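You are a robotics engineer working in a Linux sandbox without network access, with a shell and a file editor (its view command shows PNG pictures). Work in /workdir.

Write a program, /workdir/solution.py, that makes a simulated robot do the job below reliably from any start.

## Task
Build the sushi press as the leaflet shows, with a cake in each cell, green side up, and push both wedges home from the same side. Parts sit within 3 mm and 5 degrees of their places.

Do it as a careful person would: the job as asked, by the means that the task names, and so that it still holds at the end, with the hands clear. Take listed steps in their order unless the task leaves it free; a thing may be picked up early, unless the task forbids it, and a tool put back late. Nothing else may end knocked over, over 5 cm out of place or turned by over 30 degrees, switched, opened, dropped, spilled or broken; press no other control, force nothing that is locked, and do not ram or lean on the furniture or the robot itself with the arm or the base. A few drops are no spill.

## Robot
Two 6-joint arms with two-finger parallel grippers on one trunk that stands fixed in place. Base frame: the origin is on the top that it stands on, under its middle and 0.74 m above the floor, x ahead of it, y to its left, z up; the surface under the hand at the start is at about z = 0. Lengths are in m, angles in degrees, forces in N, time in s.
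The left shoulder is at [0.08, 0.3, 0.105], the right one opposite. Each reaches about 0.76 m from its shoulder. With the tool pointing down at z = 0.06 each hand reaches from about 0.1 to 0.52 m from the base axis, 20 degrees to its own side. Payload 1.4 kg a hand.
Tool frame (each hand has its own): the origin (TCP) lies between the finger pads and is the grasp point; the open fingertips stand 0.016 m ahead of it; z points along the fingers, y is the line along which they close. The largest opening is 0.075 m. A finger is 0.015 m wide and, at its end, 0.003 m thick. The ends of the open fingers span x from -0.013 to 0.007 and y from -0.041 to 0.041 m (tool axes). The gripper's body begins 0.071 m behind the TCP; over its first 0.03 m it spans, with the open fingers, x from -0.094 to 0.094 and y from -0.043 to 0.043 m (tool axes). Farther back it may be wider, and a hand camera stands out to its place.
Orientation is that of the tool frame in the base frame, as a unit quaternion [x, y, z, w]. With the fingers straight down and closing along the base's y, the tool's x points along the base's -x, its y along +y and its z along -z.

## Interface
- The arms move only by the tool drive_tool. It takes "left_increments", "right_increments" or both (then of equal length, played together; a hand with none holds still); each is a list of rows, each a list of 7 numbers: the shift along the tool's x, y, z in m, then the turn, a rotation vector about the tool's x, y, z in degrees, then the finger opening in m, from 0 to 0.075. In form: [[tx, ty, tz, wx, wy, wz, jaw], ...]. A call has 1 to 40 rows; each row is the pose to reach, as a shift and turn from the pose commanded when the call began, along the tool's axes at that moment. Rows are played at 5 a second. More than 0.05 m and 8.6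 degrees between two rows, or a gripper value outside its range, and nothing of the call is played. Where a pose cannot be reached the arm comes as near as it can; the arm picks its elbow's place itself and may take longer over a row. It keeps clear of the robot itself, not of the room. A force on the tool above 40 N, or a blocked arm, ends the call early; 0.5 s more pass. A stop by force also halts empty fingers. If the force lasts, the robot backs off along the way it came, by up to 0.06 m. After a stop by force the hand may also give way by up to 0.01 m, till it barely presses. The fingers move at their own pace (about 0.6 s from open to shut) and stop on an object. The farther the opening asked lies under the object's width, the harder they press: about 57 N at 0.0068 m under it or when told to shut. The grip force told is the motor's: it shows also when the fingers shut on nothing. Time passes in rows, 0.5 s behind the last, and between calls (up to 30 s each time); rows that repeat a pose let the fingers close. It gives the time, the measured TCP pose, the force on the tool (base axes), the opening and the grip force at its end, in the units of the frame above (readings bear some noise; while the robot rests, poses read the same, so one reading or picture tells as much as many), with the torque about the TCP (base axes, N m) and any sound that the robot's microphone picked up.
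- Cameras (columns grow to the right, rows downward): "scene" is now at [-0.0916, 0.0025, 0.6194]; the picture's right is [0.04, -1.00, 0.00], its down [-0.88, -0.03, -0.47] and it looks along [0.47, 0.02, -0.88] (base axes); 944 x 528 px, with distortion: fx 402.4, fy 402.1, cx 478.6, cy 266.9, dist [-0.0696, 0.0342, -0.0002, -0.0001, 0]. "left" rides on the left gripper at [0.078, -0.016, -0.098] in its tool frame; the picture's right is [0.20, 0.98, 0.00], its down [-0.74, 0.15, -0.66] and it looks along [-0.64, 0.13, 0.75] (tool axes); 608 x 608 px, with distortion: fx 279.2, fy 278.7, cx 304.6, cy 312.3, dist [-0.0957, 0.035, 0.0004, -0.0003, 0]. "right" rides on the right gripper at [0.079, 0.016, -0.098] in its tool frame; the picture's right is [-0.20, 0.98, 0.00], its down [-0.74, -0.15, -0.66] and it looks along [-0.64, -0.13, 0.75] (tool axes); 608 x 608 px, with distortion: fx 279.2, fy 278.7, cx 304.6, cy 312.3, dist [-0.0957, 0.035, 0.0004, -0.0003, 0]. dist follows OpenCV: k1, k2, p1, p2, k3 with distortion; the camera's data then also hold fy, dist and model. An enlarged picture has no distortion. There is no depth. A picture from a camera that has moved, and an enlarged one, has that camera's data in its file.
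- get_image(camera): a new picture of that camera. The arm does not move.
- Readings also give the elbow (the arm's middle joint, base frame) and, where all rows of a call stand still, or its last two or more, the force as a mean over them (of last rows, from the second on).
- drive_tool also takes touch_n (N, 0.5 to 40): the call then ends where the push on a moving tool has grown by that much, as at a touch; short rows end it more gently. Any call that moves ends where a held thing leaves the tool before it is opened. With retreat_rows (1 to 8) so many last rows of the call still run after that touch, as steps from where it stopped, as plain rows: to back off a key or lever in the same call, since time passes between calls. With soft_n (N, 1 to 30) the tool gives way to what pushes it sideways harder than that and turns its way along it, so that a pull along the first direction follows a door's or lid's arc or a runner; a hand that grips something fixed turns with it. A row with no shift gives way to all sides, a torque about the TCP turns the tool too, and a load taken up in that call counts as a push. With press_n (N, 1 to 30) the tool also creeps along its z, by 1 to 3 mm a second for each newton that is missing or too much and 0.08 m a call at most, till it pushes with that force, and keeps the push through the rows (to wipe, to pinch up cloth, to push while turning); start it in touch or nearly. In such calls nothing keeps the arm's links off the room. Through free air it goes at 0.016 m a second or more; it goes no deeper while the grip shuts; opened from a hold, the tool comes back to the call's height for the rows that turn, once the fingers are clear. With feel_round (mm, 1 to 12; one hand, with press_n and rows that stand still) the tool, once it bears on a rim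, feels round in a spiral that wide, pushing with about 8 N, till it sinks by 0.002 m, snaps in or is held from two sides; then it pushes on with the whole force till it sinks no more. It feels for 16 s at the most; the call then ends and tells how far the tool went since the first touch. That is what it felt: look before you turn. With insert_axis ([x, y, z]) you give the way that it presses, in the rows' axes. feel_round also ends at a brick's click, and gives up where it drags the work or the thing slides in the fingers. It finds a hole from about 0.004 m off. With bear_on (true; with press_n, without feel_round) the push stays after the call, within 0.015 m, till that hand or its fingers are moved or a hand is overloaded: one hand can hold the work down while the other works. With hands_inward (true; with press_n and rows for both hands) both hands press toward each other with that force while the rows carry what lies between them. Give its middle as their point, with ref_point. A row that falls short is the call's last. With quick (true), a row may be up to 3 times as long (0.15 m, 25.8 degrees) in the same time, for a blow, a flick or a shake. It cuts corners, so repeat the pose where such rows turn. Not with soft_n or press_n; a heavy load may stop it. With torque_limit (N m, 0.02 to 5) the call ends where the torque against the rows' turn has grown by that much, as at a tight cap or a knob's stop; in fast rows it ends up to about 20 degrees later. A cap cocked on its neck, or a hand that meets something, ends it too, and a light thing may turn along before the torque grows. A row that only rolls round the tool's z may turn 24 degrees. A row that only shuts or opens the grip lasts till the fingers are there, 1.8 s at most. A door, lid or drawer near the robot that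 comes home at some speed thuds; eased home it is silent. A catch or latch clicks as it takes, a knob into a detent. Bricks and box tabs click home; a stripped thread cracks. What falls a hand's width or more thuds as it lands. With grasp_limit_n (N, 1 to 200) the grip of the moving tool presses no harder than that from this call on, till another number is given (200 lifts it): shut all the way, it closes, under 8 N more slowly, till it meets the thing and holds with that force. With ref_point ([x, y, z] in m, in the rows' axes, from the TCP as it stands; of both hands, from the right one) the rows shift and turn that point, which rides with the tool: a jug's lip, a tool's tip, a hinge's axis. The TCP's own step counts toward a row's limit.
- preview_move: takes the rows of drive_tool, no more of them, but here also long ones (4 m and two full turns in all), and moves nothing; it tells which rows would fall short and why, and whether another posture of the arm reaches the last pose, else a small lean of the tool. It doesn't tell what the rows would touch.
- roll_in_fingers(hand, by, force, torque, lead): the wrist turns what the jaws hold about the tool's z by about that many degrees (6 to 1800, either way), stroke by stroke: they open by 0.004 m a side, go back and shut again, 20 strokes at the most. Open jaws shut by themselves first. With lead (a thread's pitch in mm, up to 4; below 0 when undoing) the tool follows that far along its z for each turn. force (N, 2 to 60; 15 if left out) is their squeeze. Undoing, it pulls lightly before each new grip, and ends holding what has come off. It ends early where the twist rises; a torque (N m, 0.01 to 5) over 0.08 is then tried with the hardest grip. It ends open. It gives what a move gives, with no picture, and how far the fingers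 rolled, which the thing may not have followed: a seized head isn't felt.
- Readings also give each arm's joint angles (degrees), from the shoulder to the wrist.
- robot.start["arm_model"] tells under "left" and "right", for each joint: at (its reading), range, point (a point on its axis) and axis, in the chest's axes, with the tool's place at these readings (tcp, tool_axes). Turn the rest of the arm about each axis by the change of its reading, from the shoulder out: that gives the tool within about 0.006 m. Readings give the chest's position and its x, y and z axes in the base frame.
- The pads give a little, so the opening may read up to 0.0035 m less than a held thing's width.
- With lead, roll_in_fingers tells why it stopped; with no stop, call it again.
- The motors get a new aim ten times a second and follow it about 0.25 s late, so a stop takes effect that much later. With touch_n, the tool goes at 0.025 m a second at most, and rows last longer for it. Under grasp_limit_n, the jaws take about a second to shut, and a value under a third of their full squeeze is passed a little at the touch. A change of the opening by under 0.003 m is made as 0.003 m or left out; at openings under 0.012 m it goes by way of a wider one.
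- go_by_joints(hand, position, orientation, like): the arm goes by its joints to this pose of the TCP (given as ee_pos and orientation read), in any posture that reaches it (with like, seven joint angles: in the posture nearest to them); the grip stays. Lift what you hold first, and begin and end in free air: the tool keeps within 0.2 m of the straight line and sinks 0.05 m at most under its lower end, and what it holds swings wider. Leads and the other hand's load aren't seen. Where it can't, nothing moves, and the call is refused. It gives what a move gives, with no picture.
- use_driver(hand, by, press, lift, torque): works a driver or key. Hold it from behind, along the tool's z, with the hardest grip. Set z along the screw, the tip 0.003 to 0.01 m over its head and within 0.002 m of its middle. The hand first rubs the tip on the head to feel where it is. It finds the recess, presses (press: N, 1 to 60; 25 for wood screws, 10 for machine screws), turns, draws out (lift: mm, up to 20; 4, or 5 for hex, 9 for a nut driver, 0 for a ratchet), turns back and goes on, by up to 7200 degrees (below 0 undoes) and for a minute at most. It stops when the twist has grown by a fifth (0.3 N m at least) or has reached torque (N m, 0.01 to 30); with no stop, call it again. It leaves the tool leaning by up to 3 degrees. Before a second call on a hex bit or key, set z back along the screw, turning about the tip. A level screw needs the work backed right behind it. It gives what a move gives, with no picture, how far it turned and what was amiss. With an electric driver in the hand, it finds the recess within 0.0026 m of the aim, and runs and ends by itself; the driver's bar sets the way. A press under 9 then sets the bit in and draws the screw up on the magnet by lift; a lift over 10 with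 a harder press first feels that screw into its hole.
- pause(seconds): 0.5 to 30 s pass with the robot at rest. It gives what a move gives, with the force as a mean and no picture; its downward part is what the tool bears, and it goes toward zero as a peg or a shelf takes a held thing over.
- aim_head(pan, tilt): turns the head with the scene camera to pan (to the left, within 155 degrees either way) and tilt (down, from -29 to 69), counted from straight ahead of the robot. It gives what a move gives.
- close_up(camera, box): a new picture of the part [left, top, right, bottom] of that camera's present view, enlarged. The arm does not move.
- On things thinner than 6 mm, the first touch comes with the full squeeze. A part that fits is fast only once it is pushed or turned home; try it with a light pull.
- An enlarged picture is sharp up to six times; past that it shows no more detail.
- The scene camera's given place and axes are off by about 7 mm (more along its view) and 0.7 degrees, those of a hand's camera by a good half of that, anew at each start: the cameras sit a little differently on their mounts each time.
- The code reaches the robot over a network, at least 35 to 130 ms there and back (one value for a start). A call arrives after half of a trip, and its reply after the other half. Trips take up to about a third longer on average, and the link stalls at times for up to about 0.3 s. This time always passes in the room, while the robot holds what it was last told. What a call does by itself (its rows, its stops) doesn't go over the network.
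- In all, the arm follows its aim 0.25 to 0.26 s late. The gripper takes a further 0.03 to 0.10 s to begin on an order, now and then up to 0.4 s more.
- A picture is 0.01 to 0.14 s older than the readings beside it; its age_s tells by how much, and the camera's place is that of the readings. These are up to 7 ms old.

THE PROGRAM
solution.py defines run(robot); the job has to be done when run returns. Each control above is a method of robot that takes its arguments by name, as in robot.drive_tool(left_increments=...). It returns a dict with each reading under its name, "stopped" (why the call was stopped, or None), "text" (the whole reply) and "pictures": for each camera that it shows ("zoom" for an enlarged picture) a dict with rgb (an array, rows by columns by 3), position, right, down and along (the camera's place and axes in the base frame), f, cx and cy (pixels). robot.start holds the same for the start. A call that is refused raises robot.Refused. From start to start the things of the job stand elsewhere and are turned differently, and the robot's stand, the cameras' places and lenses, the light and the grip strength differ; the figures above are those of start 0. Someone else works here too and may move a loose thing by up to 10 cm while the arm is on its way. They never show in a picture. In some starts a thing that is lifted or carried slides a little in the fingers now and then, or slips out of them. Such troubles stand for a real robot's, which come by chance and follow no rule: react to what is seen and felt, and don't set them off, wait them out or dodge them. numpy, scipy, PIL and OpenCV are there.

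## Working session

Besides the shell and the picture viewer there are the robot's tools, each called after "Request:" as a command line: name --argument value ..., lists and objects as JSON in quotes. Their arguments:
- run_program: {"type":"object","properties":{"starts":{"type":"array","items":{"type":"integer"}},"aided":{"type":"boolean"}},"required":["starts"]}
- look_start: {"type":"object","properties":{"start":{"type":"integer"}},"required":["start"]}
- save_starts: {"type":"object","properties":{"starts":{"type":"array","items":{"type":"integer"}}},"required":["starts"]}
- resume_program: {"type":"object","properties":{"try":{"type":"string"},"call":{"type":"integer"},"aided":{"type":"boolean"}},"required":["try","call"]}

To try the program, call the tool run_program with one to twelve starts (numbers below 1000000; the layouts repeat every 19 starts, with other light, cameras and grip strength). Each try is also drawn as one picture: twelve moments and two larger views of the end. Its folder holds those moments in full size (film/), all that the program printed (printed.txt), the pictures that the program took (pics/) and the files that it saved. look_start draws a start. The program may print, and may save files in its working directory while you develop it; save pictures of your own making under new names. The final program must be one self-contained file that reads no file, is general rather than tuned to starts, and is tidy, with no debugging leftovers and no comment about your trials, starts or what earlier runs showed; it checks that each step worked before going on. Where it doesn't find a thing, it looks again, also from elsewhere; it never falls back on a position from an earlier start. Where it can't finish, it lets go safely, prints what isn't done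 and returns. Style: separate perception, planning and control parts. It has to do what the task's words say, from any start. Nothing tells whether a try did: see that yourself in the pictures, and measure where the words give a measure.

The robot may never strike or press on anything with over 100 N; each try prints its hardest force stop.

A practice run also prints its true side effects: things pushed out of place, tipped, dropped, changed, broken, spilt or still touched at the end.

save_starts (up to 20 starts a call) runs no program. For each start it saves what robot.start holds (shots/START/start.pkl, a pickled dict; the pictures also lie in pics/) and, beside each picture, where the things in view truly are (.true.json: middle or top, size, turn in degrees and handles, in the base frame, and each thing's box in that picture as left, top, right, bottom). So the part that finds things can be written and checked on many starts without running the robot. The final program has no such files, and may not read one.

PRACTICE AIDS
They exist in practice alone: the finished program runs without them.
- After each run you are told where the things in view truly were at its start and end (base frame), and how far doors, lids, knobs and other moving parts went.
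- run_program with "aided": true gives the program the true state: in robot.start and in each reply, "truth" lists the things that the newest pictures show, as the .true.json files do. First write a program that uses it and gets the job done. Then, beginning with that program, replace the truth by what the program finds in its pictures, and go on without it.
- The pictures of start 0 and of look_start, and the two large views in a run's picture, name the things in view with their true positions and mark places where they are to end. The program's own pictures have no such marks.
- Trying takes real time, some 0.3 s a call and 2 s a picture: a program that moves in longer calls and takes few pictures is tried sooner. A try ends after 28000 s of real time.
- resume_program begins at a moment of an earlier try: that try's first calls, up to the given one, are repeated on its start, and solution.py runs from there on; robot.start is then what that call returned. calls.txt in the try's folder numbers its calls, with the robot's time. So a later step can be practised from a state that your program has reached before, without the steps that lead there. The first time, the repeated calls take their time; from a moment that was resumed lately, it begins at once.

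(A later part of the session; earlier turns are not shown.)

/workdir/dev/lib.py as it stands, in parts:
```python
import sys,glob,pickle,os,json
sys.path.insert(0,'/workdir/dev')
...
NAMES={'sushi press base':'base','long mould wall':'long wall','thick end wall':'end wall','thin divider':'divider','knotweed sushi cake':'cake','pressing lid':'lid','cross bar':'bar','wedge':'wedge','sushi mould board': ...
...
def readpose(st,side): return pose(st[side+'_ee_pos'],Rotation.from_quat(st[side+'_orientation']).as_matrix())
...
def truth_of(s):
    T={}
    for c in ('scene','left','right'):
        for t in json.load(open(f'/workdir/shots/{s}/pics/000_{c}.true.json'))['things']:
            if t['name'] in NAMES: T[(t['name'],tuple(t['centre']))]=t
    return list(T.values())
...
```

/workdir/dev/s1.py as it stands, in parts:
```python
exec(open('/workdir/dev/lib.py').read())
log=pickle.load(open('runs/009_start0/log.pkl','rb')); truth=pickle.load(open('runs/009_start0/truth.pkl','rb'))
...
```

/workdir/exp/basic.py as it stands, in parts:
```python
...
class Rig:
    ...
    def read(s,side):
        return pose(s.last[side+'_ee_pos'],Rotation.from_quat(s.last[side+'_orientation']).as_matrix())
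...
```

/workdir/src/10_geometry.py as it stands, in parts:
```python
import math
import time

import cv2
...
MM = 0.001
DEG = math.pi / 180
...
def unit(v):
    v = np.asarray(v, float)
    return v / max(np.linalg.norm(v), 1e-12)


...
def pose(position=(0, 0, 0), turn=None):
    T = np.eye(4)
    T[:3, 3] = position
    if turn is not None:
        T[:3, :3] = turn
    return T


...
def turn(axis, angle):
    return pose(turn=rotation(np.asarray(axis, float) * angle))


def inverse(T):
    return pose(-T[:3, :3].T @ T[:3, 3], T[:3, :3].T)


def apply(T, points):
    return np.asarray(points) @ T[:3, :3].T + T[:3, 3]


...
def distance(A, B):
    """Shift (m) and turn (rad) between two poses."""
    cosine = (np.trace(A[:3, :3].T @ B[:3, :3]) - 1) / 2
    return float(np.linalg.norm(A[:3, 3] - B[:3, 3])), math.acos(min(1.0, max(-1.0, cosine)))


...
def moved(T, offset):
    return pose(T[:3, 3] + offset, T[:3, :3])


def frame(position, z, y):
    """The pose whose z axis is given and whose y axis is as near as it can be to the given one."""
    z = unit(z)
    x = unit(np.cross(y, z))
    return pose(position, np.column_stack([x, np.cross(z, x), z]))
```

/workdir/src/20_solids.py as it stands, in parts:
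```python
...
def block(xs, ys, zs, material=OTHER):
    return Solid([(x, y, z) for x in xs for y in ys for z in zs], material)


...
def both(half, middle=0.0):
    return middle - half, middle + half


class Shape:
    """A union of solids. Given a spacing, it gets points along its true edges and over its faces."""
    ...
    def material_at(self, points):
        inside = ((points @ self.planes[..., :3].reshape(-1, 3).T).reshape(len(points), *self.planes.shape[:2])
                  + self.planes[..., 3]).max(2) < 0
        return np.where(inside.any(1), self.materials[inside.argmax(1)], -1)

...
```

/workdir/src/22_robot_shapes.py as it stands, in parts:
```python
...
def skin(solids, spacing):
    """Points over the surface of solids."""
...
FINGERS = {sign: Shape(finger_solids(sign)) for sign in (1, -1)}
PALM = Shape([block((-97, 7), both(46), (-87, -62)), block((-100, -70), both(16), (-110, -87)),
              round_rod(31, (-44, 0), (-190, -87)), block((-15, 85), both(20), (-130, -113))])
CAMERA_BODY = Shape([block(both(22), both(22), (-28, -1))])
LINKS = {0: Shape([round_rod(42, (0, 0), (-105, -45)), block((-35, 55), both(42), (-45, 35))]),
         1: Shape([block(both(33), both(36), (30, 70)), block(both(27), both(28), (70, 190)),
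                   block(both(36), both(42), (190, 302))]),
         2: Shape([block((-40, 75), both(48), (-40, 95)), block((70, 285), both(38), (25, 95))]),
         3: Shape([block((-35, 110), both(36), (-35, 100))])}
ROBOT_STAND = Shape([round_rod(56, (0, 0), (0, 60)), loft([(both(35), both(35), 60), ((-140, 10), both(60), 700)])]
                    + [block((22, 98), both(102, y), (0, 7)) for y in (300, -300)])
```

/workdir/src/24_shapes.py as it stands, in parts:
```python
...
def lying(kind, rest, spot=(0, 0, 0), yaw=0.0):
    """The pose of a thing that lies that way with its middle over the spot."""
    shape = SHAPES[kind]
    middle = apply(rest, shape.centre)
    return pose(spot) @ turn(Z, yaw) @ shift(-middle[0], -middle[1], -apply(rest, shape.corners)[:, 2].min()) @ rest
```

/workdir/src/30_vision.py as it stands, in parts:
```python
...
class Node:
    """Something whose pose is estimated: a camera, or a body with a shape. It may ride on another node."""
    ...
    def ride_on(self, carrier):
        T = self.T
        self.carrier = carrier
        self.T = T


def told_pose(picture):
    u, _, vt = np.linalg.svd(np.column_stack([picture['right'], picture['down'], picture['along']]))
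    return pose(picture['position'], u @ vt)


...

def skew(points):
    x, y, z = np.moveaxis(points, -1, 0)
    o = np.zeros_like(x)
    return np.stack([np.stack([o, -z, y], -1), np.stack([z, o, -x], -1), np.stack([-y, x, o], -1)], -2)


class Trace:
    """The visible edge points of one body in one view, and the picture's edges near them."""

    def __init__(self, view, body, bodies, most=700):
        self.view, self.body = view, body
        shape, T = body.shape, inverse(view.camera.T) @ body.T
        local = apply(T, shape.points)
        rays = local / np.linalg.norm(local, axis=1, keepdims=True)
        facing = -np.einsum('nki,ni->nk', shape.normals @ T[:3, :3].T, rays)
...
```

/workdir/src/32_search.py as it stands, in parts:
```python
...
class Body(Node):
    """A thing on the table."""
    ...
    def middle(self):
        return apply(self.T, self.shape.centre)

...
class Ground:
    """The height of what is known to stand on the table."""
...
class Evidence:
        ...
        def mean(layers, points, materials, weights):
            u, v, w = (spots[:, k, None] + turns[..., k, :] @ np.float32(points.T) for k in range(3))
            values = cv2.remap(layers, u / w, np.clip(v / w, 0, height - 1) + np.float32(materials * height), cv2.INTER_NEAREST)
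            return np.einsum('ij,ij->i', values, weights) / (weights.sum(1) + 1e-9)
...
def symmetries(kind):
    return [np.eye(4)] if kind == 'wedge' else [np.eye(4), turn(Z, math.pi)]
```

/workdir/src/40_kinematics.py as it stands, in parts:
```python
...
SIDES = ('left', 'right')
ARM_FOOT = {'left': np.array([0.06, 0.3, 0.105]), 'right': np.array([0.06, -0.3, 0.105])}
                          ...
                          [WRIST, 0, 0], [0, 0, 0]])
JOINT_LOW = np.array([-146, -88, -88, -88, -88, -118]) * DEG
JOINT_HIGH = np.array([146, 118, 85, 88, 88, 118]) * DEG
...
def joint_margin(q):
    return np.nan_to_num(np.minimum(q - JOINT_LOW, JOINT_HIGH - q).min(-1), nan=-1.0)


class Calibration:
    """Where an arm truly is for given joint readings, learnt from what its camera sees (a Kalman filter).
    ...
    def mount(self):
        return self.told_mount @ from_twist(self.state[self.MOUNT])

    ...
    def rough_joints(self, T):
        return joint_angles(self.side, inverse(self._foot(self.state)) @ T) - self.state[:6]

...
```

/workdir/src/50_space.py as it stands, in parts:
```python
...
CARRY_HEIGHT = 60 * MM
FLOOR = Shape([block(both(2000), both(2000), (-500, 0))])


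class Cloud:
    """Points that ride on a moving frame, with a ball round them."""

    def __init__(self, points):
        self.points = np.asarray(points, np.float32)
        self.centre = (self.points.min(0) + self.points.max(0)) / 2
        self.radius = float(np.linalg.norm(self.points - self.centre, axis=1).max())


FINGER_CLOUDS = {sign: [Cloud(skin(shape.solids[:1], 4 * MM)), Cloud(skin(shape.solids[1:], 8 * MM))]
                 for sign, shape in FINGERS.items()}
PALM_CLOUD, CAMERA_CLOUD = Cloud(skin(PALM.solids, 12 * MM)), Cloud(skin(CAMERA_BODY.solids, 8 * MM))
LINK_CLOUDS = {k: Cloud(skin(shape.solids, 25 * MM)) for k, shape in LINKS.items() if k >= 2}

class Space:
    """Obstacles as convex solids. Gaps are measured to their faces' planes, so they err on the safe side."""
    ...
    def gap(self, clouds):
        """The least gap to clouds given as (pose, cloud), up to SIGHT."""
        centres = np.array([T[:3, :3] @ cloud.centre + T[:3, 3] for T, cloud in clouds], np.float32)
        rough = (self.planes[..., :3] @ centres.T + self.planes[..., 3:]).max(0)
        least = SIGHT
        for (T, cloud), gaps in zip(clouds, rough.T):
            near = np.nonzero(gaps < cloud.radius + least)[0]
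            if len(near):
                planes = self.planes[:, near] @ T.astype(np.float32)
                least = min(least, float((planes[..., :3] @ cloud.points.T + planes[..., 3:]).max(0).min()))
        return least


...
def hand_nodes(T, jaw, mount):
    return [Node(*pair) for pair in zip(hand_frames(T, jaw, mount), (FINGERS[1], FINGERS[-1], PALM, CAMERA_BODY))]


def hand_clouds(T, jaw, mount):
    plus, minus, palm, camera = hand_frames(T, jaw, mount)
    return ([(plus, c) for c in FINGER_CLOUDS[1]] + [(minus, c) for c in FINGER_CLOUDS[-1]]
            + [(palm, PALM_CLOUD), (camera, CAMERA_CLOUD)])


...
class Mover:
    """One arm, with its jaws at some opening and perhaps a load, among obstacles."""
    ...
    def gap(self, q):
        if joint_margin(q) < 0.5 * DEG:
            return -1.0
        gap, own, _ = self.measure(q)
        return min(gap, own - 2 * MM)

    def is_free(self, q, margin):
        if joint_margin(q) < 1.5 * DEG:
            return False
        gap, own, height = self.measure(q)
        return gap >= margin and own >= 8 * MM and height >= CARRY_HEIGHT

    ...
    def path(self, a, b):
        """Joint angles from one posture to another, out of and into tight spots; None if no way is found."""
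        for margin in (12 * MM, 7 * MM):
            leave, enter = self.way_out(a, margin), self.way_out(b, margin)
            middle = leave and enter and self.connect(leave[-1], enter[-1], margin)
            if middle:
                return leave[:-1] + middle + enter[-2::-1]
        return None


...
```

```bash
cd /workdir && cat > src/34_world.py <<'E'

# ======================================================================================
# Perception: what is known of the table
# ======================================================================================
class Slot:
    """A part's place in the base's frame, as the leaflet shows it.

    Counted in mm from there along `way`, the part is well outside at `clear` and meets its neighbours at `entry`.
    Where the fingers have no room, it may be let go short of its place by one of `drops`.
    """

    def __init__(self, name, kind, position, across, clear, entry, drops=(0,), way=Z):
        self.name, self.kind, self.way, self.body = name, kind, way, None
        self.local = pose(np.array(position) * MM) @ turn(Z, 90 * DEG * across)
        self.clear, self.entry, self.drops = clear * MM, entry * MM, np.array(drops) * MM

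    def poses(self, base, out=0.0):
        """The equivalent poses of the part, that far out of its place."""
        return [base.T @ moved(self.local, out * self.way) @ flip for flip in symmetries(self.kind)]

    def offset(self, base, body):
        """How the body lies against its place: the shift of its middle in the base's frame, and its turn."""
        T = min(self.poses(base), key=lambda T: distance(T, body.T)[1])
        return (body.middle() - apply(T, body.shape.centre)) @ base.T[:3, :3], distance(T, body.T)[1]


def leaflet_slots():
    sides = (('left', -1), ('right', 1))
    return ([Slot(f'{name} long wall', 'long wall', (0, s * GROOVE_Y, SLAB_TOP), False, 18, 6)
             for name, s in (('far', 1), ('near', -1))]
            + [Slot(f'{name} {kind}', kind, (s * x, 0, FLOOR_TOP), True, 46, 19.4, (0, 4, 8, 12))
               for kind, x in (('end wall', END_WALL_X), ('divider', DIVIDER_X)) for name, s in sides]
            + [Slot(f'{name} cake', 'cake', (s * CELL_PITCH, 0, FLOOR_TOP), False, 46, 38, (16, 19, 22, 25, 28))
               for name, s in (('middle', 0),) + sides]
            + [Slot('lid', 'lid', (0, 0, 56), False, 17, 8), Slot('bar', 'bar', (0, 0, 94), False, 54, 46)]
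            + [Slot(f'{name} wedge', 'wedge', (s * POST_X, -6, 108), False, 41, 32, way=-Y) for name, s in sides])


FLOOR = Shape([block(both(2000), both(2000), (-500, 0))])
# Round the press's own part of the table nothing is looked at: the arms keep off the wall and high above the sides.
WORK_ZONE = np.array([(-0.40, 0.34), (-0.62, 0.62)])
SURROUNDINGS = Shape([block((370, 900), both(1500), (0, 900))]
                     + [block(xs, (s * 625, s * 1500), (0, top)) for s in (-1, 1) for xs, top in (((-900, 400), 110), ((20, 400), 300))])


class World:
    """The things found so far. Parts in the press ride on its base, and a held part rides on the hand's camera."""

    def __init__(self):
        self.bodies, self.slots, self.home = [], leaflet_slots(), None

    def of_kind(self, *kinds):
        return [body for body in self.bodies if body.kind in kinds]

    @property
    def base(self):
        return self.of_kind('base')[0]

    def press(self):
        return [self.base] + [slot.body for slot in self.slots if slot.body]

    def loose(self):
        return [body for body in self.bodies if body.kind in RESTS and body.carrier is None]

    def missing(self, kinds):
        return {kind: COUNTS[kind] - len(self.of_kind(kind)) for kind in kinds if len(self.of_kind(kind)) < COUNTS[kind]}

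    def zone(self):
        return WORK_ZONE + self.home[:2, None]

    def ground(self, without=None):
        return Ground(b for b in self.of_kind(*BOARDS) + self.press() if b is not without)

    def seat(self, slot, body):
        nearest = min(slot.poses(self.base), key=lambda T: distance(T, body.T)[1])
        body.ride_on(self.base)
        body.T, slot.body = nearest, body

    def obstacles(self, without=None):
        nodes = [Node(np.eye(4), FLOOR), Node(np.eye(4), ROBOT_STAND)]
        if self.home is not None:
            nodes.append(Node(pose(self.home), SURROUNDINGS))
        return nodes + [Node(body.T, LEAFLET_STAND) if body.kind == 'leaflet' else body
                        for body in self.bodies if body is not without]

E
cat > src/52_grips.py <<'E'

# ======================================================================================
# Planning: ways to hold each kind of part
# ======================================================================================
WIDEST = 75 * MM
PAD = pose((1.5 * MM, 0, 8 * MM))
PAD_SPACING = 2.0
PAD_POINTS = MM * np.array([(x, 0, z) for z in np.arange(-9, 16, PAD_SPACING)
                            for x in np.arange(6, -18 + 0.875 * max(z, 0), -PAD_SPACING)])


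def cross_wall_pinches(thickness):
    return [(1, thickness, 0, [(x, 0, z) for x in (0, -14, 14) for z in (30, 7)]),
            (2, 38, 0.5, [(x, 0, 19) for x in (0, -17, 17, -44, 44)]),
            (0, 54.8, 2, [(0, 0, 6)])]


# Pairs of opposite faces: their axis, their distance, a price for using them, and points midway between them (mm).
PINCHES = {'long wall': [(1, 10, 0, [(x, 0, z) for x in (0, -56, 56) for z in (36, 8)]),
                         (2, 44, 1, [(x, 0, 22) for x in (0, -56, 56)]),
                         (0, 48.8, 1, [(x, 0, 38) for x in (0, -56, 56)]),
                         (0, 11.4, 1, [(x, 0, 38) for x in (-97.3, 97.3)])],
           'end wall': cross_wall_pinches(10),
           'divider': cross_wall_pinches(6),
           'cake': [(1, 50, 0, [(x, 0, z) for x in (0, -13, 13) for z in (23, 8)]),
                    (0, 45, 0, [(0, y, z) for y in (0, -15, 15) for z in (23, 8)]),
                    (2, 29.8, 1, [(0, 0, 14.9), (0, -15, 14.9), (0, 15, 14.9), (-18, 0, 14.9), (18, 0, 14.9)])],
           'lid': [(1, 15.8, 0, [(x, 0, 35) for x in (0, -25, 25, -50, 50)]),
                   (1, 29.6, 0.5, [(x, 0, 25) for x in (0, -40, 40, -72, 72)]),
                   (1, 54.4, 1, [(x, 0, 9) for x in (0, -56, 56)]),
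                   (2, 38, 1, [(x, 0, 19) for x in (0, -50, 50)]),
                   (0, 48.8, 1, [(0, y, 8) for y in (-20, 20)])],
           'bar': [(1, 30, 0, [(x, 0, 8) for x in (0, -20, 20, -40, 40, -65, 65, -90, 90)]),
                   (2, 14, 1, [(x, y, 7) for x in (0, -50, 50) for y in (-8, 8)])],
           'wedge': [(0, 13.8, 0, [(0, y, z) for y in (-19, -24) for z in (11, 15)]),
                     (2, 19.9, 0, [(0, -19, 9.95)]),
                     (0, 8, 1, [(0, 4, 7), (0, 18, 6)])]}


class Grip:
    """The tool's pose in a part's frame, the part's width between the pads, and a price for how poorly it holds."""

    def __init__(self, kind, T, width, cost=0.0):
        self.kind, self.T, self.width, self.cost, self.gaps = kind, T, width, cost, {}

    def own_gap(self, jaw, mount):
        """The gap between the opened hand and the part itself."""
        if jaw not in self.gaps:
            self.gaps[jaw] = PART_SPACES[self.kind].gap(hand_clouds(self.T, jaw, mount))
        return self.gaps[jaw]


@functools.cache
def grips_of(kind):
    """All grips of a kind of part in which the pads cover enough of it, and their poses as one array."""
    shape, grips = SHAPES[kind], []
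    centre = shape.face_points.mean(0)
    for axis, width, price, anchors in PINCHES[kind]:
        y, u, v = np.roll(np.eye(3), -axis, 0)
        for anchor, angle, depth in itertools.product(anchors, np.arange(0, 360, 15) * DEG, (-8, -5, -2, 1, 4)):
            z = math.cos(angle) * u + math.sin(angle) * v
            for closing in (y, -y):
                T = frame((np.array(anchor) + depth * z) * MM, z, closing) @ inverse(PAD)
                points, inset = apply(T, PAD_POINTS), (width / 2 - 1.2) * MM * y
                held = points[(shape.material_at(points + inset) >= 0) & (shape.material_at(points - inset) >= 0)]
                area = len(held) * PAD_SPACING ** 2
                if area >= 24:
                    lever = np.linalg.norm(held.mean(0) - centre)
                    grips.append(Grip(kind, T, width * MM, price + max(110 / area, 0.5) + (lever / (45 * MM)) ** 2))
    return grips, np.array([grip.T for grip in grips])


PART_SPACES = {kind: Space([Node(np.eye(4), SHAPES[kind])]) for kind in PINCHES}
PART_CLOUDS = {kind: Cloud(skin(SHAPES[kind].solids, 6 * MM)) for kind in PINCHES}

E
cat > src/54_routes.py <<'E'

# ======================================================================================
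# Planning: the route of a part into its slot
# ======================================================================================
PARKED = {side: np.array([115 * s, 5, 5, 75, 0, 0]) * DEG for side, s in zip(SIDES, (1, -1))}
TIGHTEST, STEEPEST, FIRST_LIFT, RELAY_PRICE = 0.8 * MM, 62 * DEG, 15 * MM, 4.0
HAND_CORNERS = np.vstack([FINGERS[1].corners, FINGERS[-1].corners, PALM.corners, [(0.1, 0, -0.1)]])


def arm_nodes(calibration, q, jaw):
    links = calibration.links(q)
    return [Node(links[k], shape) for k, shape in LINKS.items()] + hand_nodes(links[-1], jaw, calibration.mount())


def tightness(gap):
    return 3 * max(0.0, 1 - gap / (6 * MM)) ** 2 if gap >= TIGHTEST else math.inf


def hand_bottom(T):
    return (T[..., 2, :3] @ HAND_CORNERS.T).min(-1) + T[..., 2, 3]


def strain(calibration, poses, *shifts):
    """A price for tool poses, and the same shifted, by their lean and how near they bring the joints to their ends."""
    lean = np.arccos(np.clip(-poses[:, 2, 2], -1, 1))
    price, upright = np.full(len(poses), np.inf), lean < STEEPEST
    margin = np.min([joint_margin(calibration.rough_joints(pose(offset) @ poses[upright]))
                     for offset in (np.zeros(3),) + shifts], axis=0)
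    price[upright] = np.where(margin > 2.5 * DEG, np.maximum(10 * DEG - margin, 0) / (4 * DEG), np.inf)
    return price + (lean / (50 * DEG)) ** 2


def finite_order(prices):
    order = np.argsort(prices, kind='stable')
    return order[np.isfinite(prices[order])]


class Visit:
    """A stop of a hand at a part: the part's pose, the jaws' opening, and the shift that takes the open hand clear."""

    def __init__(self, side, grip, part, jaw, away, cost):
        self.side, self.grip, self.part, self.jaw, self.away, self.cost = side, grip, part, jaw, away, cost
        self.T, self.drop = part @ grip.T, None


class Router:
    """Chooses the arm and the grip that bring one part into a slot, if need be by way of a rest on the table."""

    def __init__(self, world, calibrations, body, slot):
        self.world, self.calibrations, self.body, self.slot = world, calibrations, body, slot
        self.grips, self.grip_poses = grips_of(body.kind)
        self.grip_costs = np.array([grip.cost for grip in self.grips])
        self.spaces = {side: Space(world.obstacles(without=body) + arm_nodes(calibrations[other], PARKED[other], WIDEST))
                       for side, other in (SIDES, SIDES[::-1])}
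        self.way = world.base.T[:3, :3] @ slot.way
        self.seat_strains = {side: np.min([strain(calibrations[side], T @ self.grip_poses, (slot.clear - slot.drops[0]) * self.way)
                                           for T in slot.poses(world.base, slot.drops[0])], axis=0) for side in SIDES}
        self.seats, self.onwards = {}, {}

    def visit(self, side, grip, part, clearances):
        """The best way for the open hand to and from a part; None if there is none."""
        calibration, T, options = self.calibrations[side], part @ grip.T, []
        q = calibration.rough_joints(T)
        for clearance in clearances:
            jaw = min(grip.width + 2 * clearance * MM, WIDEST)
            own = grip.own_gap(jaw, calibration.mount())
            if own < TIGHTEST:
                break
            mover = Mover(calibration, self.spaces[side], jaw)
            gap = mover.gap(q)
            if gap < TIGHTEST:
                break
            options.append((tightness(own) + tightness(gap) - 0.01 * clearance, tightness(own), gap, mover))
        if not options:
            return None
        _, price, gap, mover = min(options, key=lambda option: option[0])
        height = max(apply(part, self.body.shape.corners)[:, 2].max() - hand_bottom(T) + 12 * MM, 25 * MM)
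        best = None
        for away in (height * Z, min(height / -T[2, 2], 70 * MM) * -T[:3, 2]):
            least = min([gap] + [mover.gap(calibration.rough_joints(moved(T, share * away))) for share in (1, 0.6, 0.3)])
            if price + tightness(least) < (best.cost - 0.2 if best else math.inf):
                best = Visit(side, grip, part, mover.jaw, away, price + tightness(least))
            if least > gap - 0.5 * MM:
                break
        return best

    def take(self, side, grip, part):
        return self.visit(side, grip, part, (1.3, 2.5, 5, 9))

    def seat(self, side, grip):
        """The best way to let the part go in its slot, priced with the arm's strain; None if there is none."""
        if (side, grip) not in self.seats:
            calibration, slot, best = self.calibrations[side], self.slot, None
            shut = Mover(calibration, self.spaces[side], grip.width)
            for drop in slot.drops:
                for part in slot.poses(self.world.base, drop):
                    T, out = part @ grip.T, (slot.clear - drop) * self.way
                    price = strain(calibration, T[None], out)[0] + (drop - slot.drops[0]) / (5 * MM)
                    visit = price < (best.cost if best else math.inf) and self.visit(side, grip, part, (1.8, 3, 5))
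                    if visit:
                        coming = min(shut.gap(calibration.rough_joints(moved(T, share * out))) for share in (1, 0.5))
                        visit.cost, visit.drop = visit.cost + price + tightness(coming + 1 * MM), drop
                        best = visit if visit.cost < (best.cost if best else math.inf) else best
            self.seats[side, grip] = best
        return self.seats[side, grip]

    def take_strains(self, side, part):
        poses = part @ self.grip_poses
        above = hand_bottom(poses) > apply(part, self.body.shape.corners)[:, 2].min()
        return np.where(above, strain(self.calibrations[side], poses, FIRST_LIFT * Z) + self.grip_costs, np.inf)

    def direct(self, part, patience=60):
        """The price and the first visit of the best route with no rest between."""
        rough = np.array([self.take_strains(side, part) for side in SIDES])
        total = rough + [self.seat_strains[side] for side in SIDES]
        best, chosen = math.inf, None
        for k, i in zip(*np.unravel_index(finite_order(total.ravel()), total.shape)):
            if total[k, i] > best - 0.5 or patience < 0:
                break
            patience -= 1 if chosen else 0.1
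            take = self.take(SIDES[k], self.grips[i], part)
            seat = take and total[k, i] + take.cost < best and self.seat(SIDES[k], self.grips[i])
            if seat and rough[k, i] + take.cost + seat.cost < best:
                best, chosen = rough[k, i] + take.cost + seat.cost, take
        return best, chosen

    def _room(self, points):
        """How far points are from everything on the table."""
        cell, corner = 5 * MM, self.world.zone()[:, 0]
        free = np.zeros(np.ceil(np.ptp(self.world.zone(), axis=1) / cell).astype(int), np.uint8)
        free[1:-1, 1:-1] = 1
        feet = [Node(pose(foot), LINKS[0]) for foot in ARM_FOOT.values()]
        for node in self.world.obstacles(without=self.body)[1:] + feet:
            for solid in node.shape.solids:
                outline = np.round((apply(node.T, solid.corners)[:, :2] - corner) / cell).astype(np.int32)
                cv2.fillConvexPoly(free, cv2.convexHull(np.ascontiguousarray(outline[:, ::-1])), 0)
        cells = np.clip(np.round((points[..., :2] - corner) / cell).astype(int), 0, np.array(free.shape) - 1)
        return cv2.distanceTransform(free, cv2.DIST_L2, 3)[cells[..., 0], cells[..., 1]] * cell

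    @functools.cached_property
    def relays(self):
        """Poses in which the part could rest on the bare table, their prices, and a guess at the price from there on."""
        shape, (low, high) = self.body.shape, self.world.zone()[1]
        spots = [(x, y, 0) for x in np.arange(0.09, 0.5, 0.035) for y in np.arange(low + 0.12, high - 0.1, 0.05)]
        places = np.array([pose(spot) @ turn(Z, yaw) for spot in spots for yaw in np.arange(0, 360, 30) * DEG])
        poses, prices, onwards = [], [], []
        for rest in RESTS[self.body.kind]:
            T = lying(self.body.kind, rest)
            size = np.ptp(apply(T, shape.corners), axis=0)
            outline = apply(T, shape.face_points[:60]) @ np.swapaxes(places[:, :3, :3], 1, 2) + places[:, None, :3, 3]
            room = self._room(outline).min(1)
            here, room = places[room > 18 * MM] @ T, room[room > 18 * MM]
            onward = self._onward_guess(T, here)
            stranded = min(onward.min(initial=math.inf), 30) + 12 + 15 * np.linalg.norm(here[:, :2, 3] - (0.2, 0), axis=1)
            for flip in symmetries(self.body.kind):
                poses.append(here @ flip)
                prices.append(RELAY_PRICE + 0.25 * size[2] / size[:2].min() + np.maximum(1 - room / (45 * MM), 0) * 2)
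                onwards.append(np.minimum(onward, stranded))
        return np.concatenate(poses), np.concatenate(prices), np.concatenate(onwards)

    def _onward_guess(self, rest, parts):
        """For parts that all lie as `rest` does: the price of the direct route, were nothing in the way of taking them."""
        held, guess = rest @ self.grip_poses, np.full(len(parts), np.inf)
        usable = (hand_bottom(held) > 1.5 * MM) & (-held[:, 2, 2] > math.cos(STEEPEST))
        for side in SIDES:
            served = set()
            for i in finite_order(np.where(usable, self.grip_costs + self.seat_strains[side], np.inf))[:150]:
                grip = self.grips[i]
                attitude = tuple(np.round(grip.T[:3, 1:3].ravel(), 2))
                if attitude not in served and self.seat(side, grip):
                    served.add(attitude)
                    price = grip.cost + self.seat(side, grip).cost
                    guess = np.minimum(guess, price + strain(self.calibrations[side], parts @ grip.T, 30 * MM * Z))
        return guess

    def relay_guesses(self, side, grip):
        poses, prices, onwards = self.relays
        usable = np.nonzero(poses[:, 2, :3] @ grip.T[:3, 2] < -math.cos(STEEPEST))[0]
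        tools, guesses = poses[usable] @ grip.T, np.full(len(poses), np.inf)
        guesses[usable] = np.where(hand_bottom(tools) > TIGHTEST, strain(self.calibrations[side], tools, 30 * MM * Z), np.inf)
        return guesses + prices + onwards

    def relay(self, side, grip, patience=8):
        """The price from here on and the visit that sets the held part down best."""
        poses, _, onwards = self.relays
        guesses, best, chosen = self.relay_guesses(side, grip), math.inf, None
        for j in finite_order(guesses):
            if guesses[j] > best - 1.5 or patience < 0:
                break
            patience -= 1 if chosen else 0.2
            put = self.visit(side, grip, poses[j], (1.8, 3, 5, 8))
            if put:
                if j not in self.onwards:
                    self.onwards[j] = min(self.direct(poses[j], 10)[0], onwards[j] + 12)
                price = guesses[j] - onwards[j] + put.cost + min(self.onwards[j], onwards[j] + 12)
                if price < best:
                    best, chosen = price, put
        return best, chosen

    def first_visit(self, bound=math.inf):
        """The price of the best route from where the part lies, and the visit that takes it."""
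        part = self.body.T
        best, chosen = self.direct(part)
        if min(best, bound) < 3 * RELAY_PRICE:
            return best, chosen
        options = []
        for side in SIDES:
            rough, served = self.take_strains(side, part), {}
            for i in finite_order(rough)[:250]:
                take = self.take(side, self.grips[i], part)
                attitude = tuple(np.round(self.grips[i].T[:3, 1:3].ravel(), 2))
                if take and rough[i] + take.cost < served.get(attitude, (math.inf,))[0]:
                    served[attitude] = rough[i] + take.cost, take
            options += [(price + self.relay_guesses(side, take.grip).min(initial=math.inf), price, take)
                        for price, take in served.values()]
        for guess, price, take in sorted(options, key=lambda option: option[0])[:5]:
            if guess < best - 1.5:
                total = price + self.relay(take.side, take.grip)[0]
                best, chosen = (total, take) if total < best else (best, chosen)
        return best, chosen

    def next_visit(self, side, grip):
        """Where the held part goes: into the slot or, if that is too hard with this grip, onto the table."""
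        seat = self.seat(side, grip)
        if seat and seat.cost < 3 * RELAY_PRICE:
            return seat
        price, put = self.relay(side, grip)
        return seat if seat and seat.cost < price else put

E
python3 - <<'E'
s=open('/workdir/src/10_geometry.py').read()
s=s.replace("import math\nimport time\n","import functools\nimport itertools\nimport math\n")
s=s.replace('''def frame(position, z, y):
    """The pose whose z axis is given and whose y axis is as near as it can be to the given one."""
    z = unit(z)
    x = unit(np.cross(y, z))
    return pose(position, np.column_stack([x, np.cross(z, x), z]))
''','''def skew(points):
    """The matrices of the cross products with points."""
    return np.asarray(points, float)[..., [[0, 2, 1], [2, 0, 0], [1, 0, 0]]] * [[0, -1, 1], [1, 0, -1], [-1, 1, 0]]


def frame(position, z, y):
    """The pose whose z axis is given and whose y axis is as near as it can be to the given one."""
    z = unit(z)
    x = unit(skew(y) @ z)
    return pose(position, np.column_stack([x, skew(z) @ x, z]))
''')
open('/workdir/src/10_geometry.py','w').write(s)
s=open('/workdir/src/30_vision.py').read()
a=s.index('def skew(points):'); b=s.index('class Trace:')
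s=s[:a]+s[b:]
open('/workdir/src/30_vision.py','w').write(s)
s=open('/workdir/src/40_kinematics.py').read()
s=s.replace("[-146, -88, -88, -88, -88, -118]","[-146, -88, -70, -88, -88, -118]")
open('/workdir/src/40_kinematics.py','w').write(s)
s=open('/workdir/src/50_space.py').read()
s=s.replace("FLOOR = Shape([block(both(2000), both(2000), (-500, 0))])\n","")
s=s.replace('''    """Points that ride on a moving frame, with a ball round them."""

    def __init__(self, points):
        self.points = np.asarray(points, np.float32)
''','''    """Points that ride on a moving frame, the room that they need, and a ball round them."""

    def __init__(self, points, room=0.0):
        self.points, self.room = np.asarray(points, np.float32), room
''')
s=s.replace('''Cloud(skin(shape.solids[1:], 8 * MM))]''','''Cloud(skin(shape.solids[1:], 8 * MM), 1.5 * MM)]''')
s=s.replace('''Cloud(skin(PALM.solids, 12 * MM)), Cloud(skin(CAMERA_BODY.solids, 8 * MM))''','''Cloud(skin(PALM.solids, 12 * MM), 3 * MM), Cloud(skin(CAMERA_BODY.solids, 8 * MM), 4 * MM)''')
s=s.replace('''Cloud(skin(shape.solids, 25 * MM))''','''Cloud(skin(shape.solids, 25 * MM), 6 * MM)''')
s=s.replace('''gaps < cloud.radius + least)''','''gaps < cloud.radius + cloud.room + least)''')
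s=s.replace('''.max(0).min()))
        return least''','''.max(0).min()) - cloud.room)
        return least''')
s=s.replace("return min(gap, own - 2 * MM)","return min(gap, own + 1 * MM)").replace("own >= 8 * MM","own >= 4 * MM").replace("(12 * MM, 7 * MM)","(10 * MM, 5 * MM)")
open('/workdir/src/50_space.py','w').write(s)
s=open('/workdir/dev/lib.py').read()
s=s.replace("import sys,glob","import time,sys,glob")
open('/workdir/dev/lib.py','w').write(s)
E
cat > dev/p1.py <<'E'
# offline route planning on true layouts
exec(open('/workdir/dev/lib.py').read())
def true_body(t):
    kind=NAMES[t['name']]
    if t['tilt']>60:
        rest=turn(Y,90*DEG) if kind=='wedge' else turn(X,90*DEG)
        return Body(kind,lying(kind,rest,np.r_[t['centre'][:2],t['foot_top_z'][0]],t['yaw']*DEG))
    b=Body(kind,lying(kind,np.eye(4),(0,0,0),t['yaw']*DEG)); b.T=moved(b.T,np.array(t['centre'])-b.middle()); return b
def true_world(s):
    w=World(); w.bodies=[true_body(t) for t in truth_of(s)]
    w.home=w.base.T[:3,3]*(1,1,0); w.bodies.append(Body('leaflet',pose(w.home+(.16,0,0)))); return w
st=pickle.load(open('shots/0/start.pkl','rb'))
cals={s:Calibration(s,inverse(readpose(st,s))@told_pose(st['pictures'][s])) for s in SIDES}
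def desc(v): return '%s w%.0f tilt %.0f cam%s g%.1f c%.1f'%(v.side[0],v.grip.width/MM,math.acos(-v.T[2,2])/DEG,'v' if v.T[2,0]<-.1 else '^' if v.T[2,0]>.1 else '-',v.grip.cost,v.cost)
if __name__=='__main__':
  for s in map(int,sys.argv[1:]):
    w=true_world(s); print('== layout',s,w.base.T[:2,3],w.missing(COUNTS))
    for slot in w.slots:
        t=time.time(); best=(math.inf,None,None)
        for b in w.loose():
            if b.kind==slot.kind:
                r=Router(w,cals,b,slot); c,v=r.first_visit(best[0])
                if c<best[0]: best=(c,v,r)
        c,v,r=best
        if v is None:
            print('  ',slot.name,'NO PLAN',[b.middle() for b in w.loose() if b.kind==slot.kind])
            b=Body(slot.kind,slot.poses(w.base)[0]); w.bodies.append(b); w.seat(slot,b); continue
        out='%-15s %5.1f '%(slot.name,c); b=r.body
        for k in range(3):
            p=r.next_visit(v.side,v.grip); out+='| %s > %s '%(desc(v),desc(p) if p else None)
            if p is None or p.drop is not None: out+='drop %.0f'%(p.drop/MM) if p else ''; break
            b.T=p.part; out+='relay %s tilt %.0f '%(b.middle()[:2],math.acos(b.T[2,2])/DEG); r=Router(w,cals,b,slot); c2,v=r.first_visit()
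            if v is None: out+='STUCK'; break
        b.T=slot.poses(w.base)[0]; w.seat(slot,b)
        if c>float(os.environ.get('SHOW',0)): print('  ',out,'%.1fs'%(time.time()-t),flush=True)
E
python3 dev/p1.py 6
```

```text
== layout 6 [ 0.38 -0.04] {}
   far long wall     2.3 | l w10 tilt 15 camv g2.0 c0.0 > l w10 tilt 15 camv g2.0 c0.2 drop 0 2.3s
   near long wall    0.8 | l w10 tilt 15 camv g0.6 c0.0 > l w10 tilt 15 camv g0.6 c0.2 drop 0 0.1s
   left end wall     6.9 | r w10 tilt 45 camv g1.1 c0.0 > r w10 tilt 45 camv g1.1 c5.0 drop 8 19.3s
   right end wall    6.1 | l w10 tilt 30 cam^ g0.9 c0.0 > l w10 tilt 30 cam^ g0.9 c4.8 drop 12 0.3s
   left divider      0.8 | l w6 tilt 15 camv g0.6 c0.0 > l w6 tilt 15 camv g0.6 c0.2 drop 0 1.6s
   right divider     1.4 | l w6 tilt 30 camv g0.6 c0.0 > l w6 tilt 30 camv g0.6 c0.4 drop 0 0.1s
   middle cake       3.1 | r w45 tilt 15 camv g1.0 c0.0 > r w45 tilt 15 camv g1.0 c2.0 drop 25 8.9s
   left cake         3.0 | r w50 tilt 15 camv g0.9 c0.0 > r w50 tilt 15 camv g0.9 c2.0 drop 25 4.0s
   right cake        3.0 | r w50 tilt 0 cam- g0.6 c0.0 > r w50 tilt 0 cam- g0.6 c2.4 drop 25 1.4s
   lid               2.1 | r w16 tilt 15 camv g1.6 c0.1 > r w16 tilt 15 camv g1.6 c0.2 drop 0 2.4s
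   bar               2.8 | r w30 tilt 30 camv g1.1 c0.9 > r w30 tilt 30 camv g1.1 c0.4 drop 0 1.4s
   left wedge        4.9 | r w14 tilt 30 camv g1.0 c1.5 > r w14 tilt 30 camv g1.0 c0.4 drop 0 0.7s
   right wedge       2.5 | r w14 tilt 0 cam- g1.1 c0.1 > r w14 tilt 0 cam- g1.1 c1.3 drop 0 0.4s
```

```bash
cd /workdir && python3 - <<'E'
s=open('src/52_grips.py').read()
s=s.replace("[(x, 0, z) for x in (0, -14, 14) for z in (30, 7)]),","[(x, 0, 30) for x in (0, -8, 8, -16, 16, -46, 46)] + [(x, 0, 7) for x in (0, -14, 14)]),")
s=s.replace('''        self.kind, self.T, self.width, self.cost, self.gaps = kind, T, width, cost, {}
''','''        self.kind, self.T, self.width, self.cost, self.gaps = kind, T, width, cost, {}
        self.attitude = tuple(np.round(T[:3, 1:3].ravel(), 2))
''')
open('src/52_grips.py','w').write(s)
s=open('src/54_routes.py').read()
def rep(a,b):
    global s
    assert s.count(a)==1,(a,s.count(a)); s=s.replace(a,b)
rep('''                attitude = tuple(np.round(grip.T[:3, 1:3].ravel(), 2))
                if attitude not in served and self.seat(side, grip):
                    served.add(attitude)
''','''                if grip.attitude not in served and self.seat(side, grip):
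                    served.add(grip.attitude)
''')
a=s.index('    def first_visit(self'); b=s.index('    def next_visit')
s=s[:a]+'''    def by_relay(self):
        """The price and the first visit of the best route that has a rest between."""
        options, best, chosen = [], math.inf, None
        for side in SIDES:
            rough, served = self.take_strains(side, self.body.T), {}
            for i in finite_order(rough)[:400]:
                grip = self.grips[i]
                known = served.get(grip.attitude, (math.inf,))[0]
                take = rough[i] < known - 0.5 and self.take(side, grip, self.body.T)
                if take and rough[i] + take.cost < known:
                    served[grip.attitude] = rough[i] + take.cost, take
            options += [(price + self.relay_guesses(side, take.grip).min(initial=math.inf), price, take)
                        for price, take in served.values()]
        for guess, price, take in sorted(options, key=lambda option: option[0])[:5]:
            if guess < best - 1.5:
                total = price + self.relay(take.side, take.grip)[0]
                best, chosen = (total, take) if total < best else (best, chosen)
        return best, chosen

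    def guess(self):
        """A quick guess at the price of the route."""
        return min([3 * RELAY_PRICE] + [(self.take_strains(side, self.body.T) + self.seat_strains[side]).min() for side in SIDES])

'''+s[b:]
s+='''
def choose_part(world, calibrations, slot):
    """The router of the loose part that is best for the slot, and the visit that takes it; None if none can be taken."""
    bodies = [body for body in world.loose() if body.kind == slot.kind]
    slots = [slot] + [s for s in world.slots if s.kind == slot.kind and s is not slot and not s.body]
    routers = [[Router(world, calibrations, body, s) for s in slots] for body in bodies]
    guesses = [[router.guess() for router in row] for row in routers]
    order = sorted(itertools.permutations(range(len(bodies))), key=lambda p: sum(guesses[i][k] for k, i in enumerate(p)))
    for router in dict.fromkeys(routers[p[0]][0] for p in order if p):
        price, visit = router.direct(router.body.T)
        if price > 2.5 * RELAY_PRICE:
            price, visit = min((price, visit), router.by_relay(), key=lambda route: route[0])
        if visit:
            return router, visit
    return None

'''
rep("if seat and seat.cost < 3 * RELAY_PRICE:","if seat and seat.cost < 2.5 * RELAY_PRICE:")
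open('src/54_routes.py','w').write(s)
s=open('dev/p1.py').read()
a=s.index("        t=time.time(); best="); b=s.index("        if v is None:")
s=s[:a]+"        t=time.time(); r,v=choose_part(w,cals,slot) or (None,None); c=0\n"+s[b:]
s=s.replace("r=Router(w,cals,b,slot); c2,v=r.first_visit()","r,v=choose_part(w,cals,slot) or (None,None); b=r.body; c+=10")
s=s.replace("out+='| %s > %s '%(desc(v),desc(p) if p else None)","out+='| %s > %s '%(desc(v),'tilt %.0f c%.1f'%(math.acos(-p.T[2,2])/DEG,p.cost) if p else None); c+=v.cost+v.grip.cost+(p.cost if p else 99)")
s=s.replace("out='%-15s %5.1f '%(slot.name,c)","out='%-15s '%slot.name").replace("if c>float(os.environ.get('SHOW',0)):","if c>float(os.environ.get('SHOW',0)) or time.time()-t>12:")
open('dev/p1.py','w').write(s)
E
(SHOW=5.5 python3 dev/p1.py 0 1 2 3 4 5 6 7 8 > /tmp/a.txt 2>&1 &  SHOW=5.5 python3 dev/p1.py 9 10 11 12 13 14 15 16 17 18 > /tmp/b.txt 2>&1; wait); cat /tmp/a.txt /tmp/b.txt | cut -c1-220
```

```text
== layout 0 [0.33 0.01] {}
   left end wall   | l w10 tilt 0 cam- g1.0 c0.0 > tilt 0 c5.2 drop 8 5.9s
   right end wall NO PLAN [array([0.15, 0.34, 0.01])]
   right wedge     | r w14 tilt 15 camv g0.7 c0.4 > tilt 15 c0.4 relay [ 0.09 -0.14] tilt 0 | r w14 tilt 0 cam- g1.1 c0.0 > tilt 0 c1.1 drop 0 2.5s
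== layout 1 [0.33 0.01] {}
   left end wall   | l w10 tilt 0 cam- g1.0 c0.0 > tilt 0 c5.3 drop 8 2.5s
== layout 2 [ 0.33 -0.09] {}
   right end wall  | r w10 tilt 0 cam- g1.0 c0.0 > tilt 0 c5.1 drop 8 3.8s
   left wedge      | r w14 tilt 0 cam- g0.7 c0.1 > tilt 0 c0.1 relay [ 0.09 -0.59] tilt 0 | r w14 tilt 15 camv g0.7 c0.1 > tilt 15 c0.4 drop 0 1.8s
== layout 3 [0.38 0.01] {'wedge': 1}
   right wedge NO PLAN []
== layout 4 [0.38 0.  ] {}
   left end wall   | l w10 tilt 0 cam- g1.4 c0.2 > tilt 0 c0.0 relay [0.09 0.1 ] tilt 0 | l w10 tilt 15 camv g1.7 c0.0 > tilt 15 c2.7 drop 4 20.7s
   left wedge      | r w14 tilt 15 camv g0.7 c0.4 > tilt 15 c0.4 relay [ 0.09 -0.1 ] tilt 0 | l w14 tilt 15 camv g0.7 c0.1 > tilt 15 c0.4 drop 0 1.5s
== layout 5 [ 0.38 -0.03] {}
   left wedge      | r w14 tilt 0 cam- g0.7 c0.1 > tilt 0 c0.1 relay [ 0.09 -0.53] tilt 0 | r w14 tilt 30 camv g0.7 c0.2 > tilt 30 c0.4 drop 0 1.4s
== layout 6 [ 0.38 -0.04] {}
   left end wall   | l w10 tilt 15 cam^ g0.8 c0.2 > tilt 15 c0.0 relay [0.09 0.11] tilt 0 | l w10 tilt 15 camv g1.7 c0.0 > tilt 15 c2.7 drop 4 28.1s
   left wedge      | r w14 tilt 0 cam- g0.8 c0.5 > tilt 0 c0.0 relay [ 0.09 -0.54] tilt 0 | r w14 tilt 30 camv g0.7 c0.2 > tilt 30 c0.4 drop 0 4.1s
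== layout 7 [ 0.38 -0.04] {}
   right end wall NO PLAN [array([0.62, 0.36, 0.02])]
   left wedge      | r w14 tilt 0 cam- g1.4 c1.5 > tilt 0 c0.0 relay [ 0.09 -0.54] tilt 0 | r w14 tilt 30 camv g0.7 c0.2 > tilt 30 c0.4 drop 0 1.4s
== layout 8 [ 0.38 -0.03] {}
   left end wall   | l w38 tilt 15 camv g2.2 c0.6 > tilt 15 c0.5 relay [ 0.2  -0.03] tilt 90 | r w38 tilt 45 camv g1.8 c2.0 > tilt 45 c0.0 relay [ 0.27 -0.08] tilt 90 | l w10 tilt 45 cam^ g2.7 c0.0 > tilt 45 c1.2 drop 0 
   left wedge      | r w14 tilt 0 cam- g0.7 c0.4 > tilt 0 c0.1 relay [ 0.09 -0.53] tilt 0 | r w14 tilt 30 camv g0.7 c0.2 > tilt 30 c0.4 drop 0 2.6s
== layout 9 [ 0.38 -0.03] {}
   left end wall   | l w38 tilt 30 camv g2.4 c2.6 > tilt 60 c0.0 relay [0.16 0.17] tilt 90 | r w10 tilt 60 camv g3.0 c0.0 > tilt 30 c1.1 drop 0 15.0s
   left wedge      | r w14 tilt 15 camv g1.0 c0.3 > tilt 15 c0.0 relay [ 0.09 -0.53] tilt 0 | r w14 tilt 0 cam- g0.7 c0.1 > tilt 0 c0.1 relay [ 0.09 -0.13] tilt 0 | r w14 tilt 30 cam^ g0.8 c0.2 > tilt 30 c0.7 drop 0 3.9s
== layout 10 [ 0.38 -0.14] {}
   right wedge NO PLAN [array([ 0.53, -0.3 ,  0.01])]
== layout 11 [0.38 0.06] {}
   left end wall   | l w10 tilt 0 cam- g0.8 c0.0 > tilt 0 c6.5 drop 12 5.9s
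   left wedge      | r w14 tilt 15 camv g0.7 c0.4 > tilt 15 c0.6 relay [ 0.09 -0.09] tilt 0 | l w14 tilt 15 camv g0.8 c0.4 > tilt 15 c0.2 drop 0 1.9s
== layout 12 [ 0.38 -0.09] {}
   right wedge     | r w14 tilt 30 cam^ g0.6 c0.2 > tilt 30 c0.2 relay [ 0.09 -0.59] tilt 0 | r w14 tilt 15 camv g0.7 c0.1 > tilt 15 c0.4 drop 0 1.9s
== layout 13 [ 0.38 -0.24] {'cake board': 1}
   right end wall  | r w10 tilt 0 cam- g1.0 c0.0 > tilt 0 c5.1 drop 8 2.9s
== layout 14 [ 0.38 -0.04] {'cake': 1}
   right cake NO PLAN []
== layout 15 [ 0.38 -0.04] {}
   left wedge      | r w14 tilt 0 cam- g0.7 c0.1 > tilt 0 c0.1 relay [ 0.09 -0.54] tilt 0 | r w14 tilt 30 camv g0.8 c0.4 > tilt 30 c0.4 drop 0 1.6s
== layout 16 [ 0.33 -0.04] {}
   right end wall  | r w10 tilt 0 cam- g1.2 c0.0 > tilt 0 c4.4 drop 4 3.6s
== layout 17 [ 0.33 -0.04] {}
   right end wall  | l w38 tilt 15 camv g2.2 c0.5 > tilt 15 c0.5 relay [0.2  0.01] tilt 90 | r w38 tilt 45 camv g3.4 c2.0 > tilt 45 c0.0 relay [ 0.09 -0.09] tilt 90 | l w38 tilt 30 cam^ g1.0 c0.0 > tilt 30 c0.0 relay [0.
== layout 18 [ 0.38 -0.03] {}
   right wedge NO PLAN [array([ 0.49, -0.14,  0.01])]
```

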